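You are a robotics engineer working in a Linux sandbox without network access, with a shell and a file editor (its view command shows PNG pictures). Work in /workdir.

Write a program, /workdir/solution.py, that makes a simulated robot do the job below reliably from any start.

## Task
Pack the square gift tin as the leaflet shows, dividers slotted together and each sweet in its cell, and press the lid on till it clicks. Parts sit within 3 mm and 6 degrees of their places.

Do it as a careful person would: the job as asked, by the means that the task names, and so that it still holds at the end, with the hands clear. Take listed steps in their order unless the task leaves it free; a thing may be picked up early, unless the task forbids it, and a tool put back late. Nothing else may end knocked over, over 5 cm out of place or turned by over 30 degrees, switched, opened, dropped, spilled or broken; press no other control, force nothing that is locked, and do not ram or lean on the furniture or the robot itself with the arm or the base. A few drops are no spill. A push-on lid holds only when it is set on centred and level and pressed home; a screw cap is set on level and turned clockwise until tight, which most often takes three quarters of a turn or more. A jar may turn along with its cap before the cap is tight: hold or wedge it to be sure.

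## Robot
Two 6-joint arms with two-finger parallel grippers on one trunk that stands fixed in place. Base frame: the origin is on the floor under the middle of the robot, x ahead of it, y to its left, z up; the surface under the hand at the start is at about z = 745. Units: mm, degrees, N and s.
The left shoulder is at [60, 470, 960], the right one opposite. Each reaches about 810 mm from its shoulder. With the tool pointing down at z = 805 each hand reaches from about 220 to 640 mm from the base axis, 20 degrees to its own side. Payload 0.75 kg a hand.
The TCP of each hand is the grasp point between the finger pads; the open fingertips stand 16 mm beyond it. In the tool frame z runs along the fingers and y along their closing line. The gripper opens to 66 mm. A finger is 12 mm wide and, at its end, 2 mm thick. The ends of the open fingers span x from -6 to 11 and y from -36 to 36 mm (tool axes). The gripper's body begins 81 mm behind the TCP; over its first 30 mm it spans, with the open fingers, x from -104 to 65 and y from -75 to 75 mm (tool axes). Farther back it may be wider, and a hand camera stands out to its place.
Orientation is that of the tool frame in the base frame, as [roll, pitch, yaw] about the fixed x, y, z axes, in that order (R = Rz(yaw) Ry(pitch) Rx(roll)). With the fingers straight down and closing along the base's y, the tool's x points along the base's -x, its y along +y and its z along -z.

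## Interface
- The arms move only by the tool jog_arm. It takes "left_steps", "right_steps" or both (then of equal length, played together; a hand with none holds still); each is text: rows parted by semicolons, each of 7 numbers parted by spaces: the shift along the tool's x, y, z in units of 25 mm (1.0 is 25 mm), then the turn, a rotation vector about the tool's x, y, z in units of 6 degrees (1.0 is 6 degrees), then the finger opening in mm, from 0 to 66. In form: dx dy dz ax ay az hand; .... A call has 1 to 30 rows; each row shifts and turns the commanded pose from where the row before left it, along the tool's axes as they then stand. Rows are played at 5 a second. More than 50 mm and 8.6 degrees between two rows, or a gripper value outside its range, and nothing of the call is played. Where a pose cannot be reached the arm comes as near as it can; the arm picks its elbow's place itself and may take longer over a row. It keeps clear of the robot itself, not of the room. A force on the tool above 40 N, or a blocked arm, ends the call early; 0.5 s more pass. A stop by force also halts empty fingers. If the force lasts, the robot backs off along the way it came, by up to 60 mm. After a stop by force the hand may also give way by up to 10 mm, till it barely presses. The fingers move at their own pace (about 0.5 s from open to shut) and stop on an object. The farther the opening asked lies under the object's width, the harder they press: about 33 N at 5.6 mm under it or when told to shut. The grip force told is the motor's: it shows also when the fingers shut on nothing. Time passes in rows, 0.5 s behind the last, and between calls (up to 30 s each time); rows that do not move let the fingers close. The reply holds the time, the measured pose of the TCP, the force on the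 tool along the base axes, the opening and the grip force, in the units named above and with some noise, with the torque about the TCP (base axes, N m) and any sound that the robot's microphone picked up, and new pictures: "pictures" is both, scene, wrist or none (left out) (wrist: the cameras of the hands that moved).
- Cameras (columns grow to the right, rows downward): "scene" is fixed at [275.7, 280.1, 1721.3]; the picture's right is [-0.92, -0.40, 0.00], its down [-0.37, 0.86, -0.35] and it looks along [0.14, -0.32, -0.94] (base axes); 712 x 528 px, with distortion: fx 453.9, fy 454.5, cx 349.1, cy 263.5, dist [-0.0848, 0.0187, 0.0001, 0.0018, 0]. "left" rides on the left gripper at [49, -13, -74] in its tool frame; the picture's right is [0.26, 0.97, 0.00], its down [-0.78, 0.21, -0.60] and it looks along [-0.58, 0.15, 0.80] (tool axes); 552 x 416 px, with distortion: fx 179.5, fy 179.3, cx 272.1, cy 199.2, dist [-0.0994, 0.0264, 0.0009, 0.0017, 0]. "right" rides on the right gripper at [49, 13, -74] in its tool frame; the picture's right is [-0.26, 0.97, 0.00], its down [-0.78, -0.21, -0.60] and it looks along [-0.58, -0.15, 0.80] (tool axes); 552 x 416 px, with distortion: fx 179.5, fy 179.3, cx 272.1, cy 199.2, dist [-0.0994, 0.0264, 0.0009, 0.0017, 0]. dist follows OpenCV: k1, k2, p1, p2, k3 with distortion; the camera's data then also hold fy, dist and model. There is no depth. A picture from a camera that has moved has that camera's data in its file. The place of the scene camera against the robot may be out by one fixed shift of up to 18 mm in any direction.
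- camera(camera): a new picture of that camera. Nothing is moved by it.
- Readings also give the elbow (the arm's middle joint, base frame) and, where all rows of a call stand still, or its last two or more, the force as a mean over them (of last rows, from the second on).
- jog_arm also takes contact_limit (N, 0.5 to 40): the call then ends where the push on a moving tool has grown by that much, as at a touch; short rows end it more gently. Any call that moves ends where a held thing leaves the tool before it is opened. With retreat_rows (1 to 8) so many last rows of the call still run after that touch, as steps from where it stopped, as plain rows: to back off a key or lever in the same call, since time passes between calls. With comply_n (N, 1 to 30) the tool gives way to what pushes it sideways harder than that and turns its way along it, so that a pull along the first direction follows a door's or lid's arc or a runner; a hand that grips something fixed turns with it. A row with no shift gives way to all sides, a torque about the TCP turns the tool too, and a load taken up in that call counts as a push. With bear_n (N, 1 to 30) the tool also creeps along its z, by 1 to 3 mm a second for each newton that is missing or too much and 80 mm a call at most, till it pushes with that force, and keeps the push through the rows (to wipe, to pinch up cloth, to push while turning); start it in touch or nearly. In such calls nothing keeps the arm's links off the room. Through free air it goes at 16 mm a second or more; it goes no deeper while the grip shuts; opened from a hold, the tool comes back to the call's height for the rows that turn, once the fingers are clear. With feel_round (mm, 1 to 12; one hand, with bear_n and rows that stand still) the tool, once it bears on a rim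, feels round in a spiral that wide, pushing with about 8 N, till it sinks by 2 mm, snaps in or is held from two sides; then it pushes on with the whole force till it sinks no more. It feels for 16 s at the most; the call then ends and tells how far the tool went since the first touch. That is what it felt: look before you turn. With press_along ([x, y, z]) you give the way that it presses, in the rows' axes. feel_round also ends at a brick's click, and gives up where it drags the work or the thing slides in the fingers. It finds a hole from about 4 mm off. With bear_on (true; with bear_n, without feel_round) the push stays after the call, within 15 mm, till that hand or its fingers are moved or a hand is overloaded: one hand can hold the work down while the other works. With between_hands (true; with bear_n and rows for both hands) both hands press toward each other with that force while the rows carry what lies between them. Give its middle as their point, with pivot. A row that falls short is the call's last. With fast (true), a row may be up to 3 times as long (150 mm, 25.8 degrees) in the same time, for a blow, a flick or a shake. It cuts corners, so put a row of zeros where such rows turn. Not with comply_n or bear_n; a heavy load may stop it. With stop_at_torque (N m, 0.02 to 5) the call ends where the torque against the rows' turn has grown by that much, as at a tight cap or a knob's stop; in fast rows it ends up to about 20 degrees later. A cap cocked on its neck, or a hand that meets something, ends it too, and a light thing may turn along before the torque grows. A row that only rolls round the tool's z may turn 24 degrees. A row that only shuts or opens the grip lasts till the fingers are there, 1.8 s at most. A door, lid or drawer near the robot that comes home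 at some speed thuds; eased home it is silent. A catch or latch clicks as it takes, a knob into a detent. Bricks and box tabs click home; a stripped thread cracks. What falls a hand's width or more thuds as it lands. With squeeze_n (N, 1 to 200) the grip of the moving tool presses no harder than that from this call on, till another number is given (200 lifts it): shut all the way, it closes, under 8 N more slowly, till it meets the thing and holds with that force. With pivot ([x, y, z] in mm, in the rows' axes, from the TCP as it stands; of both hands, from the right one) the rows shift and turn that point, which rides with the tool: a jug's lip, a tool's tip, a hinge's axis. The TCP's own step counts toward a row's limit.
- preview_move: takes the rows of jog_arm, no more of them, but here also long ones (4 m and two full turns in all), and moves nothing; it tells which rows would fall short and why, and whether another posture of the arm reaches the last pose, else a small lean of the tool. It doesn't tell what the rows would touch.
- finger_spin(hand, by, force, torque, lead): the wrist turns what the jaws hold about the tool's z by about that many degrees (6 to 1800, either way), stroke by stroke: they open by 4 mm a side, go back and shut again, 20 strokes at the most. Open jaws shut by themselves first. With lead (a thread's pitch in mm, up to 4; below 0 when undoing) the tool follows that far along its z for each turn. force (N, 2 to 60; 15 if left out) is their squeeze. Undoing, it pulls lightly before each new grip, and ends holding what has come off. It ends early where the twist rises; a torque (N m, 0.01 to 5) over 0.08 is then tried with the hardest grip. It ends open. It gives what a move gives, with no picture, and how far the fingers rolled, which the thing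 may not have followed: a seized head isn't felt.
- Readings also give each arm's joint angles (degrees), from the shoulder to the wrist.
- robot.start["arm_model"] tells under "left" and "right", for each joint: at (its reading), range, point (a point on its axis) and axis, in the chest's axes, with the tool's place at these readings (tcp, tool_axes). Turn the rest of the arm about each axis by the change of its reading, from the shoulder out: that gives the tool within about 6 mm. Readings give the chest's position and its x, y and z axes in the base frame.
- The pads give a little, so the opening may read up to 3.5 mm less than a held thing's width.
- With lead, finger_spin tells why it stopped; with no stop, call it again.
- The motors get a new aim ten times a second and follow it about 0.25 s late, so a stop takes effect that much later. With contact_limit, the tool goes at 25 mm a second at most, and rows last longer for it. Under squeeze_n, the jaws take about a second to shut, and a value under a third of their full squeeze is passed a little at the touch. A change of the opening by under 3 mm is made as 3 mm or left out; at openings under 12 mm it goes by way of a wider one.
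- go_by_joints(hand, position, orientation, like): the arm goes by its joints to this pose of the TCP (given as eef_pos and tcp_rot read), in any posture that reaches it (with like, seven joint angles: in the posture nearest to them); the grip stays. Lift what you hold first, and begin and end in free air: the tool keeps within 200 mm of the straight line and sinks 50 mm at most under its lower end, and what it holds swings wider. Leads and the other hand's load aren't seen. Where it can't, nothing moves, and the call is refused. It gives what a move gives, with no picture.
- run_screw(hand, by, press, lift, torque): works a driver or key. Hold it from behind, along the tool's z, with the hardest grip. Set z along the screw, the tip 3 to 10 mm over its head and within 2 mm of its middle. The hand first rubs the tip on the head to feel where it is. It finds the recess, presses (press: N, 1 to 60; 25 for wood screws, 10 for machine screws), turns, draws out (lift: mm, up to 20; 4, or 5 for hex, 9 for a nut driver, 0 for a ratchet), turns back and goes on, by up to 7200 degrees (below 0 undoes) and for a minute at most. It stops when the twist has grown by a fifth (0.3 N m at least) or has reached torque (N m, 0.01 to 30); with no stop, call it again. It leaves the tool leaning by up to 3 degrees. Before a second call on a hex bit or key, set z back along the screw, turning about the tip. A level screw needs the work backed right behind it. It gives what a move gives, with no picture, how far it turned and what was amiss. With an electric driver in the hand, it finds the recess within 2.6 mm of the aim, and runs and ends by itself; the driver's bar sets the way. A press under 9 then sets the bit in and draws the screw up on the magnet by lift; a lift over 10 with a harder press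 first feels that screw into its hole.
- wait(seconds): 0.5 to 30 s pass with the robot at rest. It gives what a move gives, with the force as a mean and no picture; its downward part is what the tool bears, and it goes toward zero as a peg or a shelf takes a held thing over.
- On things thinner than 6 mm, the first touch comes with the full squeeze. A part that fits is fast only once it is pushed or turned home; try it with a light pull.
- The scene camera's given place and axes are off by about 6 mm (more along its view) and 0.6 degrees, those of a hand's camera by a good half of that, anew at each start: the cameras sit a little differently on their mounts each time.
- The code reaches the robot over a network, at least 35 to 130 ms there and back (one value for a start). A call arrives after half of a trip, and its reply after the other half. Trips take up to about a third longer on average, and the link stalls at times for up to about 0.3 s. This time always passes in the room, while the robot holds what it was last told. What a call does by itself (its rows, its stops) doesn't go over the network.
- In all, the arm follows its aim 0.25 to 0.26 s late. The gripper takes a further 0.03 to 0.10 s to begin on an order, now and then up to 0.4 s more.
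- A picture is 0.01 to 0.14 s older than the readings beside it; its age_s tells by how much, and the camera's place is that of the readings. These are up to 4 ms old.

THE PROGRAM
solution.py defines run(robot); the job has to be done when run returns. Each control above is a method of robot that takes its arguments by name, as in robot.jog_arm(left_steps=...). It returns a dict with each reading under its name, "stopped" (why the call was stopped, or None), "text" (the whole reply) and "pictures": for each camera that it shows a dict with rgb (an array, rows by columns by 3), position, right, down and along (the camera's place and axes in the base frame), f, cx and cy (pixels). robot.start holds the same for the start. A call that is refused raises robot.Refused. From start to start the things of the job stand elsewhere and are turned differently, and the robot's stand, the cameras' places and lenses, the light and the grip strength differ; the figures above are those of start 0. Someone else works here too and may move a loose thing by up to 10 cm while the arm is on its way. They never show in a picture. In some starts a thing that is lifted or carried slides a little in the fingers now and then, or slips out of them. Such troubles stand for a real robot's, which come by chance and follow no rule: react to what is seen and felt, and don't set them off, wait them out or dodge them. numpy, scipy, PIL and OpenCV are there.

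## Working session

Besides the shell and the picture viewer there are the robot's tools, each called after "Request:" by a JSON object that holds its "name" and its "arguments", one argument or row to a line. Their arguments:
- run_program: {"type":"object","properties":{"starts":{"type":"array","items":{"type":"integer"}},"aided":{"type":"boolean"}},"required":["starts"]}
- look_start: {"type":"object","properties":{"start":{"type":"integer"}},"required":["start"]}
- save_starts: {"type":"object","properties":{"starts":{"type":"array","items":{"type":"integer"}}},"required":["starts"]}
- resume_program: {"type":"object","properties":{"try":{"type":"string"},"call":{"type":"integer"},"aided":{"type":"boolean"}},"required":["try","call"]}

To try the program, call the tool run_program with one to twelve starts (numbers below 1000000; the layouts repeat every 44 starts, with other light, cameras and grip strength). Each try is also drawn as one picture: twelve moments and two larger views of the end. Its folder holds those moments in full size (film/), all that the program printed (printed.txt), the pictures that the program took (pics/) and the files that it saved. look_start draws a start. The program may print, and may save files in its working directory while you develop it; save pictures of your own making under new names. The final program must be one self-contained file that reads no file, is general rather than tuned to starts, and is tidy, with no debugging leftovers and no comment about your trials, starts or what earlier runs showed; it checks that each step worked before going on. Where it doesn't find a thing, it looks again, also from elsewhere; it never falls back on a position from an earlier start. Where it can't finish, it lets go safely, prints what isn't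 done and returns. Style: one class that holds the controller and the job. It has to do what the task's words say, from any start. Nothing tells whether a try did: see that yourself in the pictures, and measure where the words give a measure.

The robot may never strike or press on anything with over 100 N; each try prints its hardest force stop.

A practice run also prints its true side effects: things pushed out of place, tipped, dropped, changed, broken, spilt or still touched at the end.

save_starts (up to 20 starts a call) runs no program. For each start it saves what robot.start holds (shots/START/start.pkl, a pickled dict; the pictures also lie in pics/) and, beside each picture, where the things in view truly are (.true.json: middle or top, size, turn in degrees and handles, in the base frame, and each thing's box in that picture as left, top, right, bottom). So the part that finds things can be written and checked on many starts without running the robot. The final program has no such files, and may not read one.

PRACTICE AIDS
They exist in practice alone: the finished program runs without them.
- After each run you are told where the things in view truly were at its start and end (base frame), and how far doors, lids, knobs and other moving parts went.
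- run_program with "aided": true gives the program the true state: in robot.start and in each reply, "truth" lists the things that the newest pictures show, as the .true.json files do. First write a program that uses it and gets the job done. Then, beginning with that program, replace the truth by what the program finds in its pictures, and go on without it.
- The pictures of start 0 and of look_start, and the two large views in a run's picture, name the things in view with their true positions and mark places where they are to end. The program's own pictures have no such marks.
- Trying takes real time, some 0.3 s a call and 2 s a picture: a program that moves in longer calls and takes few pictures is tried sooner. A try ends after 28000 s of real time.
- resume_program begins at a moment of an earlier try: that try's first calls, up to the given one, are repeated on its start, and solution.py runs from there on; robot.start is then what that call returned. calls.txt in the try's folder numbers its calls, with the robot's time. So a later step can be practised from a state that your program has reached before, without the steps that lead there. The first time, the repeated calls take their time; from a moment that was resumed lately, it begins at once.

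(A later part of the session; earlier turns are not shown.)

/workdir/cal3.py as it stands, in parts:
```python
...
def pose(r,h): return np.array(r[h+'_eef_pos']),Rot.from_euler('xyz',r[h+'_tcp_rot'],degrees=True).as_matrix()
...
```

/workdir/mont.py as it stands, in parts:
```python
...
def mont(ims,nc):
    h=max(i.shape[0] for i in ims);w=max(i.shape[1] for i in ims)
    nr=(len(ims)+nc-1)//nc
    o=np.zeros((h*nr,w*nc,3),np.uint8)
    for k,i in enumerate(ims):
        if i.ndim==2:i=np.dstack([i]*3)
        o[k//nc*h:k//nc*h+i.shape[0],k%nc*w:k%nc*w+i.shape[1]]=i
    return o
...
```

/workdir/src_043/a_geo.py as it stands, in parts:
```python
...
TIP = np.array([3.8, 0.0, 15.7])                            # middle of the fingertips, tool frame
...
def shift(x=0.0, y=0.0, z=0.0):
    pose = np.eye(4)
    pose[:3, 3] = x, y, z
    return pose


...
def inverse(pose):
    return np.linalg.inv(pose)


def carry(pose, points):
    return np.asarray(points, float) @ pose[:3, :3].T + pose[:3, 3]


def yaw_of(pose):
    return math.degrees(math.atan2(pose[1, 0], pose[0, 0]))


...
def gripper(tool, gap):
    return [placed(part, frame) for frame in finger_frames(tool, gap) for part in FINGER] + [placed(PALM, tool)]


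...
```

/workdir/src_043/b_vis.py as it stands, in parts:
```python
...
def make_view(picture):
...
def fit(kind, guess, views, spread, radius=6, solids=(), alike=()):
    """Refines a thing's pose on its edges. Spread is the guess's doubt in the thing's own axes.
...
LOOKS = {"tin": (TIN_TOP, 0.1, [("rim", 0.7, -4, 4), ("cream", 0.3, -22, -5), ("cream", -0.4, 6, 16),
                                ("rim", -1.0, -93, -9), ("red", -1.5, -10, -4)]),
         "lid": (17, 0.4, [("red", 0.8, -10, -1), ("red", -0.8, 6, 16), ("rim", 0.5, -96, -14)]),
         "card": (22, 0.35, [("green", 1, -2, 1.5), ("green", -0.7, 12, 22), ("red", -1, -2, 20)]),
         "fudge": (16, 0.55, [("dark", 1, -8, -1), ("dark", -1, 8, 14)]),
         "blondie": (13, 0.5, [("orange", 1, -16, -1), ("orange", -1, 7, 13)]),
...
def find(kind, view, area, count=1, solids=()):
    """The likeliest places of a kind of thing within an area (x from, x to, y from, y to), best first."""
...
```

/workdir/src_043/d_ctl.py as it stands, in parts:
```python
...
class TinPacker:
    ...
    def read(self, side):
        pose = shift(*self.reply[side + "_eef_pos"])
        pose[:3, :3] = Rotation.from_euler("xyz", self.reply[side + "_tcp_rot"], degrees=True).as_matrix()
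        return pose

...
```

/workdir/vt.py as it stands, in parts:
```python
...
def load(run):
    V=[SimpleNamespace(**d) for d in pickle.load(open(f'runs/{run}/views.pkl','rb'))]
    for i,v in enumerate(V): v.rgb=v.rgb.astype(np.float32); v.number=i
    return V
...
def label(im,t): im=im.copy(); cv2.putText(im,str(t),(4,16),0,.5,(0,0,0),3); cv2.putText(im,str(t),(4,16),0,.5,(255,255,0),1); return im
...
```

View /workdir/v/b.png

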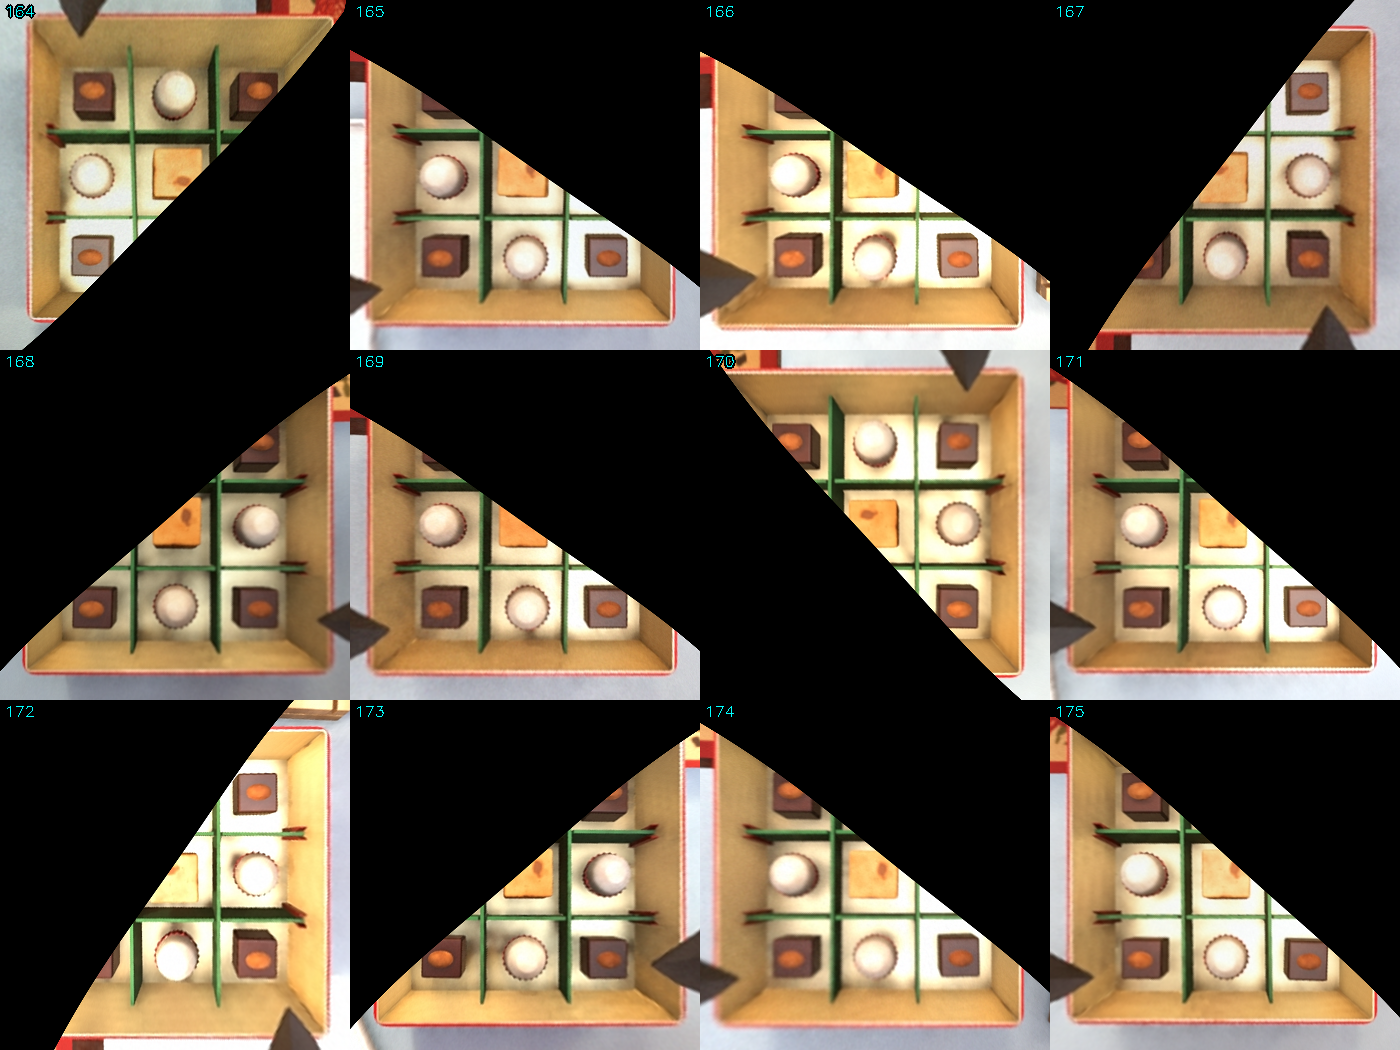

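```bash
cd /workdir && ls runs/044_start233/pics/*.png | xargs -n1 basename | tr '\n' ' '; cat > /tmp/a.py <<'E'
from vt import *
import glob,os
ims=[]
P=sorted(glob.glob('runs/044_start233/pics/*.png'))
for p in P[-12:]:
    ims.append(label(cv2.imread(p),os.path.basename(p)))
cv2.imwrite('v/b.png',mont(ims,3))
E
PYTHONPATH=.:$PYTHONPATH python /tmp/a.py
```

```text
000_left.png 000_right.png 000_scene.png 001_left.png 002_right.png 008_scene.png 011_left.png 016_right.png 021_right.png 024_right.png 027_right.png 034_left.png 038_left.png 041_left.png 045_left.png 049_left.png 052_left.png 057_right.png 059_right.png 062_right.png 066_right.png 070_left.png 072_left.png 075_left.png 077_left.png 080_left.png 082_left.png 085_left.png 087_left.png 090_left.png 092_left.png 095_left.png 099_left.png 103_left.png 113_right.png 116_right.png 119_right.png 124_left.png 128_left.png 132_left.png 137_left.png 140_left.png 143_left.png 146_right.png 149_right.png 151_right.png 157_left.png 161_left.png 165_left.png 169_left.png 179_left.png 180_right.png 183_left.png 184_left.png 185_right.png 187_left.png 188_right.png 191_left.png 192_right.png 194_left.png 195_right.png 197_left.png 198_right.png 209_left.png 212_left.png 214_left.png 216_left.png 218_left.png 221_left.png 223_left.png 225_left.png 227_left.png 229_left.png 234_left.png 238_left.png 243_left.png 246_left.png 248_left.png 250_left.png 252_left.png 254_left.png 257_left.png 259_left.png 261_left.png 263_left.png 267_left.png 272_left.png 277_left.png 279_left.png 281_left.png 283_left.png 286_left.png 288_left.png 290_left.png 292_left.png 294_left.png 296_left.png 301_left.png 305_left.png 310_left.png 312_left.png 314_left.png 317_left.png 319_left.png 321_left.png 323_left.png 325_left.png 327_left.png 329_left.png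 334_left.png 338_left.png 343_left.png 345_left.png 347_left.png 349_left.png 352_left.png 354_left.png 356_left.png 358_left.png 360_left.png 362_left.png 366_left.png 370_left.png 376_left.png 378_left.png 380_left.png 382_left.png 384_left.png 386_left.png 388_left.png 390_left.png 392_left.png 395_left.png 399_left.png 403_left.png 
```

View /workdir/v/b.png

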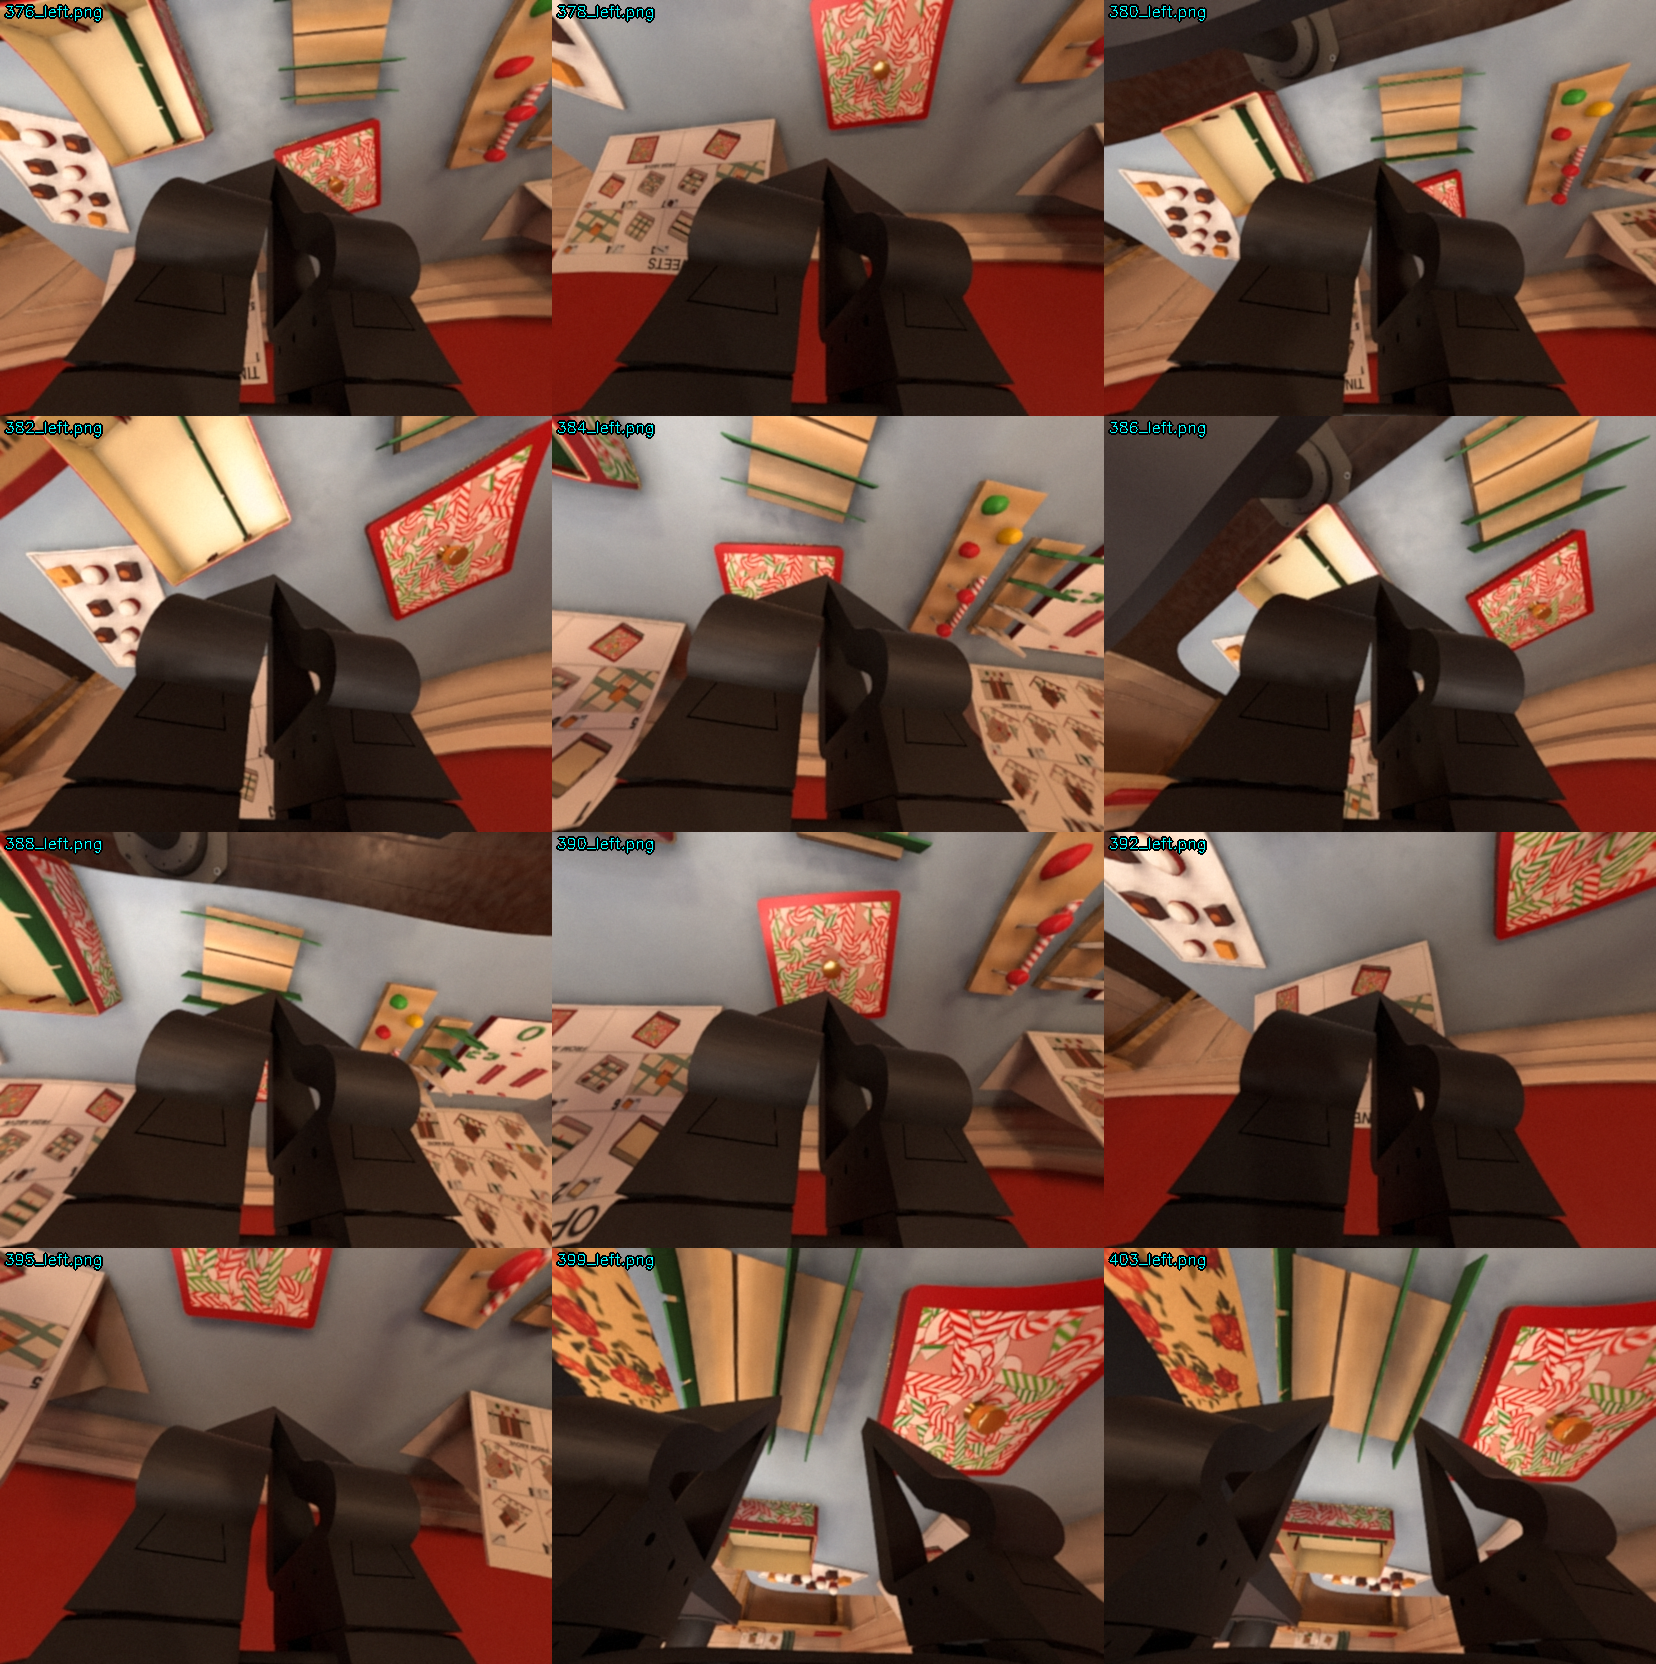

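```bash
cd /workdir && cat > /tmp/a.py <<'E'
from vt import *
exec(''.join(open('src/%s.py'%n).read() for n in ('a_geo','b_vis','c_plan','d_ctl','e_see','f_hand','g_job')))
import glob,os
LOOKS['card']=(22,0.1,LOOKS['card'][2])
for n in (70,75,82,85,376,380,386,388,399,403):
    p='runs/044_start233/pics/%03d_left.png'%n
    v=make_view({**json.load(open(p[:-3]+'json')),'rgb':cv2.imread(p)[:,:,::-1]}); s=1
    M=shift(49,-13*s,-74); M[:3,:3]=Rotation.from_matrix(np.array([[.26*s,.97,0],[-.78,.21*s,-.6],[-.58,.15*s,.8]]).T).as_matrix()
    v.hands=gripper(v.pose@inverse(M),0 if n<399 else 48)
    print(n,v.pose[:3,3].round())
    for sc,g in find('card',v,(230,500,250,560),4):
        f=fit('card',g,[v],(8,3,1,.3,.3,4),7)
        print('    %.2f'%sc,g[:2,3].round(),round(yaw_of(g)),'n',f.count,'%.2f'%f.share)
E
PYTHONPATH=.:$PYTHONPATH python /tmp/a.py; cat runs/044_start224/printed.txt; cat /tmp/chk044.txt
```

```text
70 [ 376.  297. 1074.]
    0.69 [332. 415.] 84 n 99.0 0.87
    0.25 [370. 408.] 81 n 106.0 0.93
    0.16 [410. 404.] 81 n 50.0 0.44
    0.15 [314. 264.] 84 n 15.0 0.13
75 [ 277.  339. 1077.]
    0.70 [410. 409.] 81 n 50.0 0.56
    0.61 [370. 408.] 81 n 62.0 0.54
    0.29 [329. 409.] 81 n 89.0 0.78
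    0.18 [356. 559.] 78 n 25.0 0.22
82 [ 269.  223. 1023.]
    0.99 [413. 398.] 81 n 68.0 0.60
    0.88 [372. 403.] 81 n 66.0 0.58
    0.44 [328. 370.] 81 n 52.0 0.53
    0.18 [276. 296.] 81 n 27.0 0.24
85 [ 272.  429. 1026.]
    0.71 [364. 404.] 81 n 60.0 0.61
    0.62 [324. 410.] 81 n 68.0 0.60
    0.28 [286. 416.] 81 n 100.0 0.88
    0.25 [401. 386.] 78 n 14.0 0.44
376 [ 374.  296. 1076.]
    0.18 [370. 406.] 81 n 77.0 0.68
    0.17 [410. 403.] 81 n 49.0 0.43
    0.17 [380. 559.] 90 n 23.0 0.21
380 [ 276.  338. 1077.]
    0.70 [410. 406.] 81 n 50.0 0.56
    0.65 [370. 406.] 81 n 67.0 0.59
    0.16 [377. 559.] 93 n 18.0 0.16
    0.14 [290. 416.] 81 n 32.0 0.28
386 [ 266.  222. 1028.]
    0.99 [413. 398.] 81 n 68.0 0.60
    0.91 [372. 402.] 81 n 69.0 0.61
    0.18 [376. 250.] 72 n 11.0 0.10
    0.17 [400. 552.] 78 n 17.0 0.39
388 [ 272.  430. 1026.]
    0.69 [364. 403.] 81 n 60.0 0.63
    0.28 [286. 415.] 81 n 100.0 0.88
    0.24 [392. 344.] 78 n 15.0 0.27
    0.16 [326. 418.] 54 n 22.0 0.20
399 [399. 443. 924.]
    0.52 [293. 391.] 81 n 20.0 0.38
    0.43 [407. 402.] 81 n 93.0 0.98
    0.35 [368. 410.] 81 n 47.0 0.98
    0.23 [286. 498.] 99 n 4.0 0.09
403 [357. 447. 924.]
    0.95 [406. 400.] 81 n 73.0 0.64
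    0.50 [366. 403.] 81 n 96.0 1.00
    0.49 [287. 390.] 81 n 26.0 0.41
    0.15 [432. 550.] 78 n 13.0 0.42
Trying again: the fudge is not where it was.
Trying again: the left arm's move ended early (stopped in row 10 (left hand): the held thing left the tool; the commanded pose is now the measured one).
Trying again: no fitting snowball is within reach.
Trying again: the snowball does not come to sit in its place.
Trying again: the right arm's move ended early (stopped in row 5 (right hand): the held thing left the tool; the commanded pose is now the measured one).
Trying again: the left arm's move ended early (stopped in row 10 (left hand): the held thing left the tool; the commanded pose is now the measured one).
The tin is packed and its lid has clicked.
220 views 8 guides 14 WORST 1.9 mm 1.8 deg | 
222 views 8 guides 27 WORST 1.2 mm 0.8 deg | 
223 views 8 guides 13 WORST 1.3 mm 2.3 deg | 
224 views 8 guides 19 WORST 1.9 mm 3.2 deg | 
225 views 8 guides 18 WORST 1.6 mm 1.6 deg | 
227 views 8 guides 23 WORST 1.9 mm 2.1 deg | 
228 views 8 guides 18 WORST 1.7 mm 3.0 deg | 
229 views 8 guides 21 WORST 1.5 mm 3.4 deg | 
230 views 8 guides 20 WORST 2.2 mm 1.9 deg | 
232 views 8 guides 14 WORST 1.4 mm 1.4 deg | 
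233 views 7 guides 33 WORST 99.0 mm 0.0 deg | 
234 views 8 guides 15 WORST 1.0 mm 3.4 deg | 
```

View /workdir/runs/044_start224/film.png

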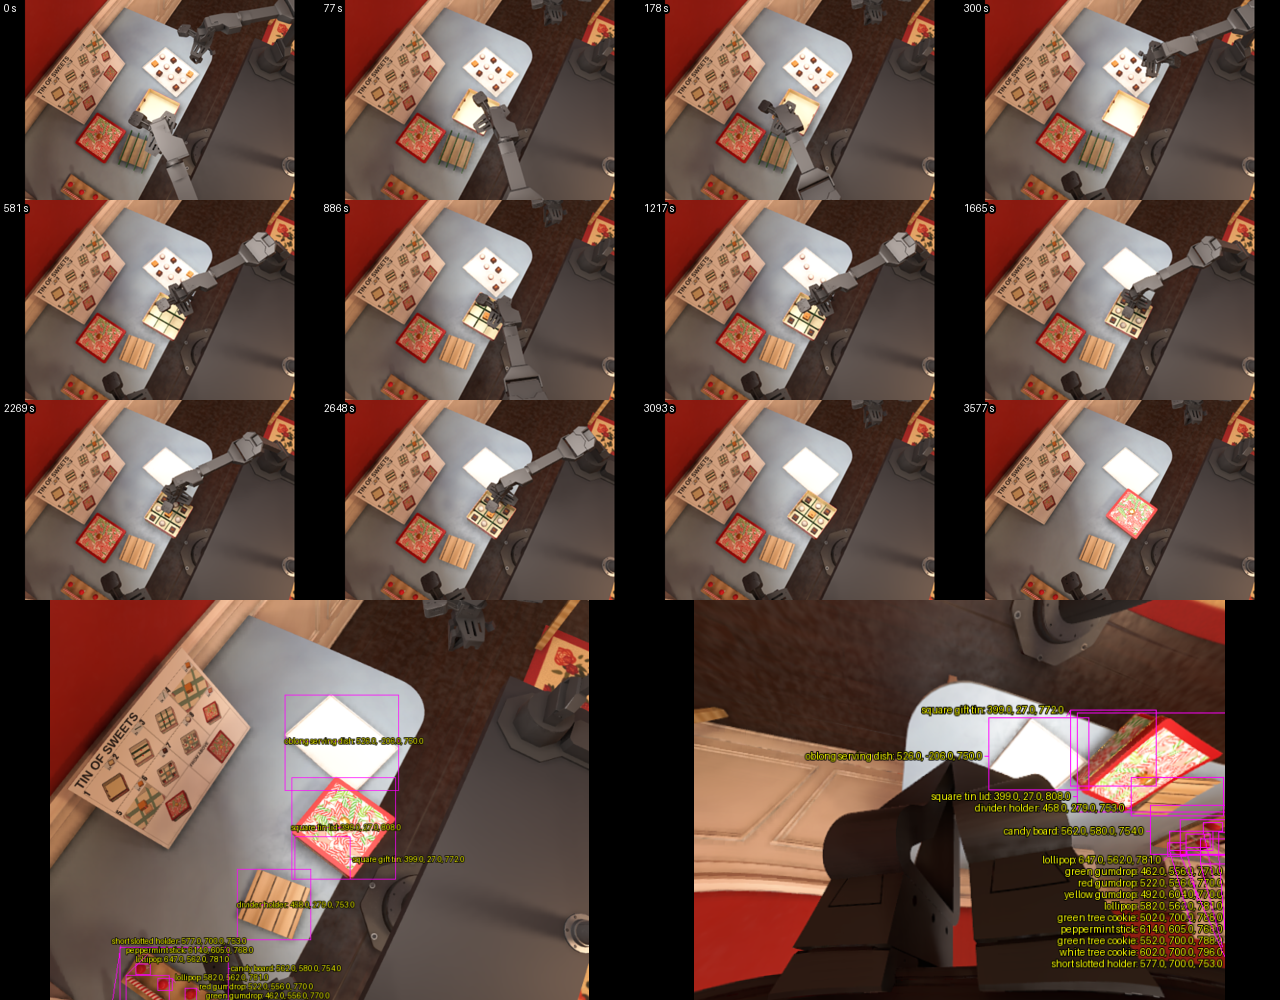

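```bash
cd /workdir && cat > /tmp/a.py <<'E'
from vt import *
import glob,os
P=sorted(glob.glob('runs/044_start224/pics/*_[lr]*t.png'),key=lambda p:int(os.path.basename(p).split('_')[0]))
print(len(P))
line=[]
for p in P:
    j=json.load(open(p[:-3]+'json')); n=int(os.path.basename(p).split('_')[0])
    if n<700: continue
    s=1 if 'left' in p else -1
    v=make_view({**j,'rgb':np.zeros((2,2,3))})
    M=shift(49,-13*s,-74); M[:3,:3]=Rotation.from_matrix(np.array([[.26*s,.97,0],[-.78,.21*s,-.6],[-.58,.15*s,.8]]).T).as_matrix()
    t=carry(v.pose@inverse(M),TIP)
    line.append('%d%s(%d,%d,%d)'%(n,'L' if s>0 else 'R',t[0]-399,t[1]-27,t[2]-745))
print(' '.join(line))
E
PYTHONPATH=.:$PYTHONPATH python /tmp/a.py; grep -n wait runs/044_start224/calls.txt
```

```text
415
700R(-47,-37,82) 706R(-42,-37,57) 712R(-44,-37,70) 716R(-15,-9,121) 718R(-26,35,119) 720R(73,-24,120) 722R(63,23,117) 726L(-1,-18,116) 728L(6,38,117) 730L(79,3,119) 732L(94,49,121) 736R(-16,-11,121) 738R(-24,35,121) 740R(74,-23,119) 742R(62,23,110) 745L(-2,-18,117) 747L(5,37,114) 749L(82,1,118) 751L(94,49,118) 755R(183,-236,129) 757R(116,-222,128) 759R(236,-244,130) 761R(79,-269,271) 763R(-41,-273,214) 765R(11,-141,190) 769R(213,-291,74) 773R(212,-290,42) 783R(-47,18,81) 792R(-45,15,47) 820R(-47,12,62) 825L(-42,20,69) 828L(-44,19,39) 833L(17,83,79) 835L(16,81,51) 841L(18,79,68) 847R(157,-242,66) 855R(159,-242,45) 863R(8,-42,83) 865R(11,-42,55) 884R(9,-46,63) 890L(11,-39,67) 893L(11,-41,38) 898L(77,20,79) 900L(76,18,52) 905L(77,18,68) 912R(106,-198,67) 919R(104,-194,42) 924R(-53,15,83) 933R(-50,11,44) 952R(-55,3,57) 959L(-47,12,69) 962L(-48,12,40) 968L(-47,15,78) 970L(-48,14,48) 976L(-45,13,65) 982R(32,-211,66) 990R(34,-209,43) 998R(7,-50,80) 1007R(8,-51,50) 1027R(5,-56,63) 1032R(2,-55,68) 1042R(2,-55,38) 1054R(4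,-54,64) 1063R(5,-55,43) 1099R(1,-58,64) 1104R(-1,-58,68) 1114R(-1,-56,39) 1126R(1,-54,72) 1135R(0,-56,46) 1163R(-1,-58,63) 1168R(-3,-58,65) 1178R(-2,-57,38) 1190R(-1,-59,70) 1199R(-1,-57,46) 1227R(-5,-64,63) 1232R(-9,-61,67) 1242R(-9,-61,39) 1254R(-4,-61,70) 1263R(-4,-59,44) 1291R(-8,-64,64) 1297L(6,100,87) 1300L(6,100,57) 1315R(-11,-22,118) 1317R(-22,21,116) 1319R(74,-41,110) 1321R(61,5,104) 1325L(-5,-26,118) 1327L(7,22,117) 1329L(79,-8,117) 1331L(91,41,119) 1335R(5,-61,65) 1346R(4,-62,35) 1358R(7,-59,66) 1367R(7,-62,42) 1402R(1,-69,61) 1407R(0,-64,67) 1418R(-1,-64,35) 1430R(0,-61,62) 1439R(-2,-67,41) 1474R(-8,-76,62) 1479R(-9,-67,67) 1489R(-8,-65,39) 1502R(-7,-64,68) 1511R(-6,-67,43) 1538R(-9,-71,63) 1543R(-11,-69,65) 1553R(-12,-69,38) 1565R(-9,-67,70) 1574R(-7,-65,45) 1602R(-11,-73,65) 1607R(-11,-68,66) 1617R(-11,-67,39) 1629R(-9,-63,71) 1638R(-11,-65,45) 1666R(-11,-70,64) 1671R(-15,-67,68) 1681R(-14,-66,39) 1693R(-13,-67,68) 1702R(-11,-67,44) 1729R(-15,-73,64) 1736R(-13,-66,66) 1746R(-15,-67,37) 1758R(-12,-66,71) 1768R(-11,-66,45) 1803R(-17,-75,63) 1808R(-18,-67,68) 1818R(-17,-67,39) 1830R(-15,-67,67) 1839R(-14,-65,45) 1852R(-13,-64,74) 1854R(-11,-63,41) 1862R(-11,-63,67) 1867R(-25,-19,113) 1869R(-35,27,115) 1871R(60,-38,115) 1873R(49,9,115) 1876L(-26,-34,124) 1878L(-13,14,121) 1880L(65,-20,123) 1882L(75,25,118) 1886R(0,-1,74) 1890R(0,-2,46) 1907L(4,1,59) 1911L(2,2,27) 1918L(1,2,75) 1920L(0,2,48) 1925L(1,1,66) 1931R(35,-208,57) 1934R(38,-207,27) 1941R(-3,-2,76) 1943R(0,0,48) 1949R(-1,1,72) 1956L(67,54,60) 1962R(54,-66,63) 1967L(-62,-50,57) 1971L(69,54,60) 1974L(68,54,31) 1983L(67,52,80) 1985L(67,52,52) 1990L(66,51,65) 1995L(69,51,60) 1999L(69,51,58) 2002L(68,51,32) 2012R(-23,-18,124) 2014R(-32,26,125) 2016R(62,-40,119) 2018R(50,7,117) 2022L(-26,-30,114) 2024L(-13,18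,114) 2026L(64,-18,113) 2028L(75,27,113) 2031L(61,55,55) 2036R(54,-68,62) 2041L(-65,-49,55) 2046L(63,55,57) 2050L(63,54,28) 2056L(67,52,79) 2058L(66,50,53) 2063L(67,50,65) 2068R(54,-67,62) 2071R(53,-67,33) 2083R(49,-70,78) 2087R(49,-68,51) 2092R(50,-68,70) 2097R(-65,-55,62) 2100R(-65,-54,33) 2106R(-67,-51,83) 2108R(-68,-53,55) 2113R(-67,-51,69) 2119L(9,65,67) 2122L(12,61,39) 2127L(11,62,80) 2129L(10,60,51) 2135L(10,60,66) 2140L(63,-3,72) 2143L(64,-5,42) 2150L(62,-8,79) 2152L(63,-7,52) 2161L(59,-7,66) 2166L(-56,11,66) 2169L(-54,11,40) 2175L(-56,10,76) 2177L(-56,10,47) 2182L(-57,12,66) 2187R(-22,-15,122) 2189R(-35,20,117) 2191R(65,-38,119) 2193R(53,9,122) 2197L(-24,-34,117) 2199L(-11,12,116) 2201L(65,-21,116) 2203L(76,27,116) 2205L(-24,-34,118) 2207L(-12,14,116) 2209L(65,-20,118) 2211L(79,28,118) 2214L(264,280,79) 2218L(265,280,47) 2226R(82,-209,129) 2230L(2,0,95) 2232L(4,0,87) 2237L(3,-1,66)
398:398 740.4 s wait
484:484 883.1 s wait
1243:1243 2105.2 s wait
1658:1658 2745.1 s wait
1776:1776 2922.0 s wait
1931:1931 3182.0 s wait
```

```bash
cd /workdir && cat > /tmp/b.py <<'E'
from vt import *
import glob,os
run=sys.argv[1]; ims=[]
for n in sys.argv[2:]:
    p=glob.glob('runs/%s/pics/%03d_*.png'%(run,int(n)))[0]
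    ims.append(label(cv2.resize(cv2.imread(p)[0:260,140:420],None,fx=1.45,fy=1.45,interpolation=cv2.INTER_CUBIC),os.path.basename(p)))
cv2.imwrite('v/b.png',mont(ims,4))
E
PYTHONPATH=.:$PYTHONPATH python /tmp/b.py 044_start224 773 783 792 820 990 998 1007 1027 1042 1054 1063 1099; sed -n 945,1050p runs/044_start224/calls.txt | awk '{printf "%s:%s:%s ",$1,$2,substr($4,1,1)}'
```

```text
945:1659.9:c 946:1662.0:j 947:1663.5:j 948:1664.8:j 949:1666.2:j 950:1667.6:j 951:1668.9:j 952:1670.3:j 953:1671.7:j 954:1673.0:j 955:1674.4:j 956:1675.8:j 957:1677.2:j 958:1678.7:j 959:1680.3:j 960:1681.8:j 961:1683.4:j 962:1685.4:j 963:1687.8:j 964:1687.8:c 965:1690.2:j 966:1691.8:j 967:1693.2:j 968:1694.8:j 969:1694.8:c 970:1696.2:j 971:1697.8:j 972:1699.2:j 973:1700.5:j 974:1701.9:j 975:1703.4:j 976:1704.8:j 977:1706.1:j 978:1707.5:j 979:1707.5:c 980:1709.3:j 981:1710.7:j 982:1712.1:j 983:1713.5:j 984:1714.8:j 985:1716.2:j 986:1717.6:j 987:1719.1:j 988:1721.5:j 989:1724.2:j 990:1725.8:j 991:1725.8:c 992:1727.5:j 993:1729.0:j 994:1730.4:j 995:1732.0:j 996:1733.3:j 997:1734.7:j 998:1736.1:j 999:1737.5:j 1000:1737.5:c 1001:1739.6:j 1002:1740.9:j 1003:1742.3:j 1004:1743.8:j 1005:1745.1:j 1006:1746.6:j 1007:1748.0:j 1008:1749.3:j 1009:1750.9:j 1010:1752.5:j 1011:1754.0:j 1012:1755.6:j 1013:1757.2:j 1014:1758.8:j 1015:1760.5:j 1016:1762.1:j 1017:1763.8:j 1018:1765.6:j 1019:1767.3:j 1020:1768.9:j 1021:1770.4:j 1022:1772.0:j 1023:1773.6:j 1024:1775.1:j 1025:1776.9:j 1026:1778.5:j 1027:1780.1:j 1028:1781.7:j 1029:1783.3:j 1030:1784.9:j 1031:1786.4:j 1032:1788.2:j 1033:1790.6:j 1034:1793.0:j 1035:1793.0:c 1036:1795.8:j 1037:1797.3:j 1038:1798.8:j 1039:1800.4:j 1040:1800.4:c 1041:1801.8:j 1042:1803.4:j 1043:1804.8:j 1044:1806.1:j 1045:1807.5:j 1046:1809.0:j 1047:1810.3:j 1048:1811.7:j 1049:1813.1:j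 1050:1813.1:c 
```

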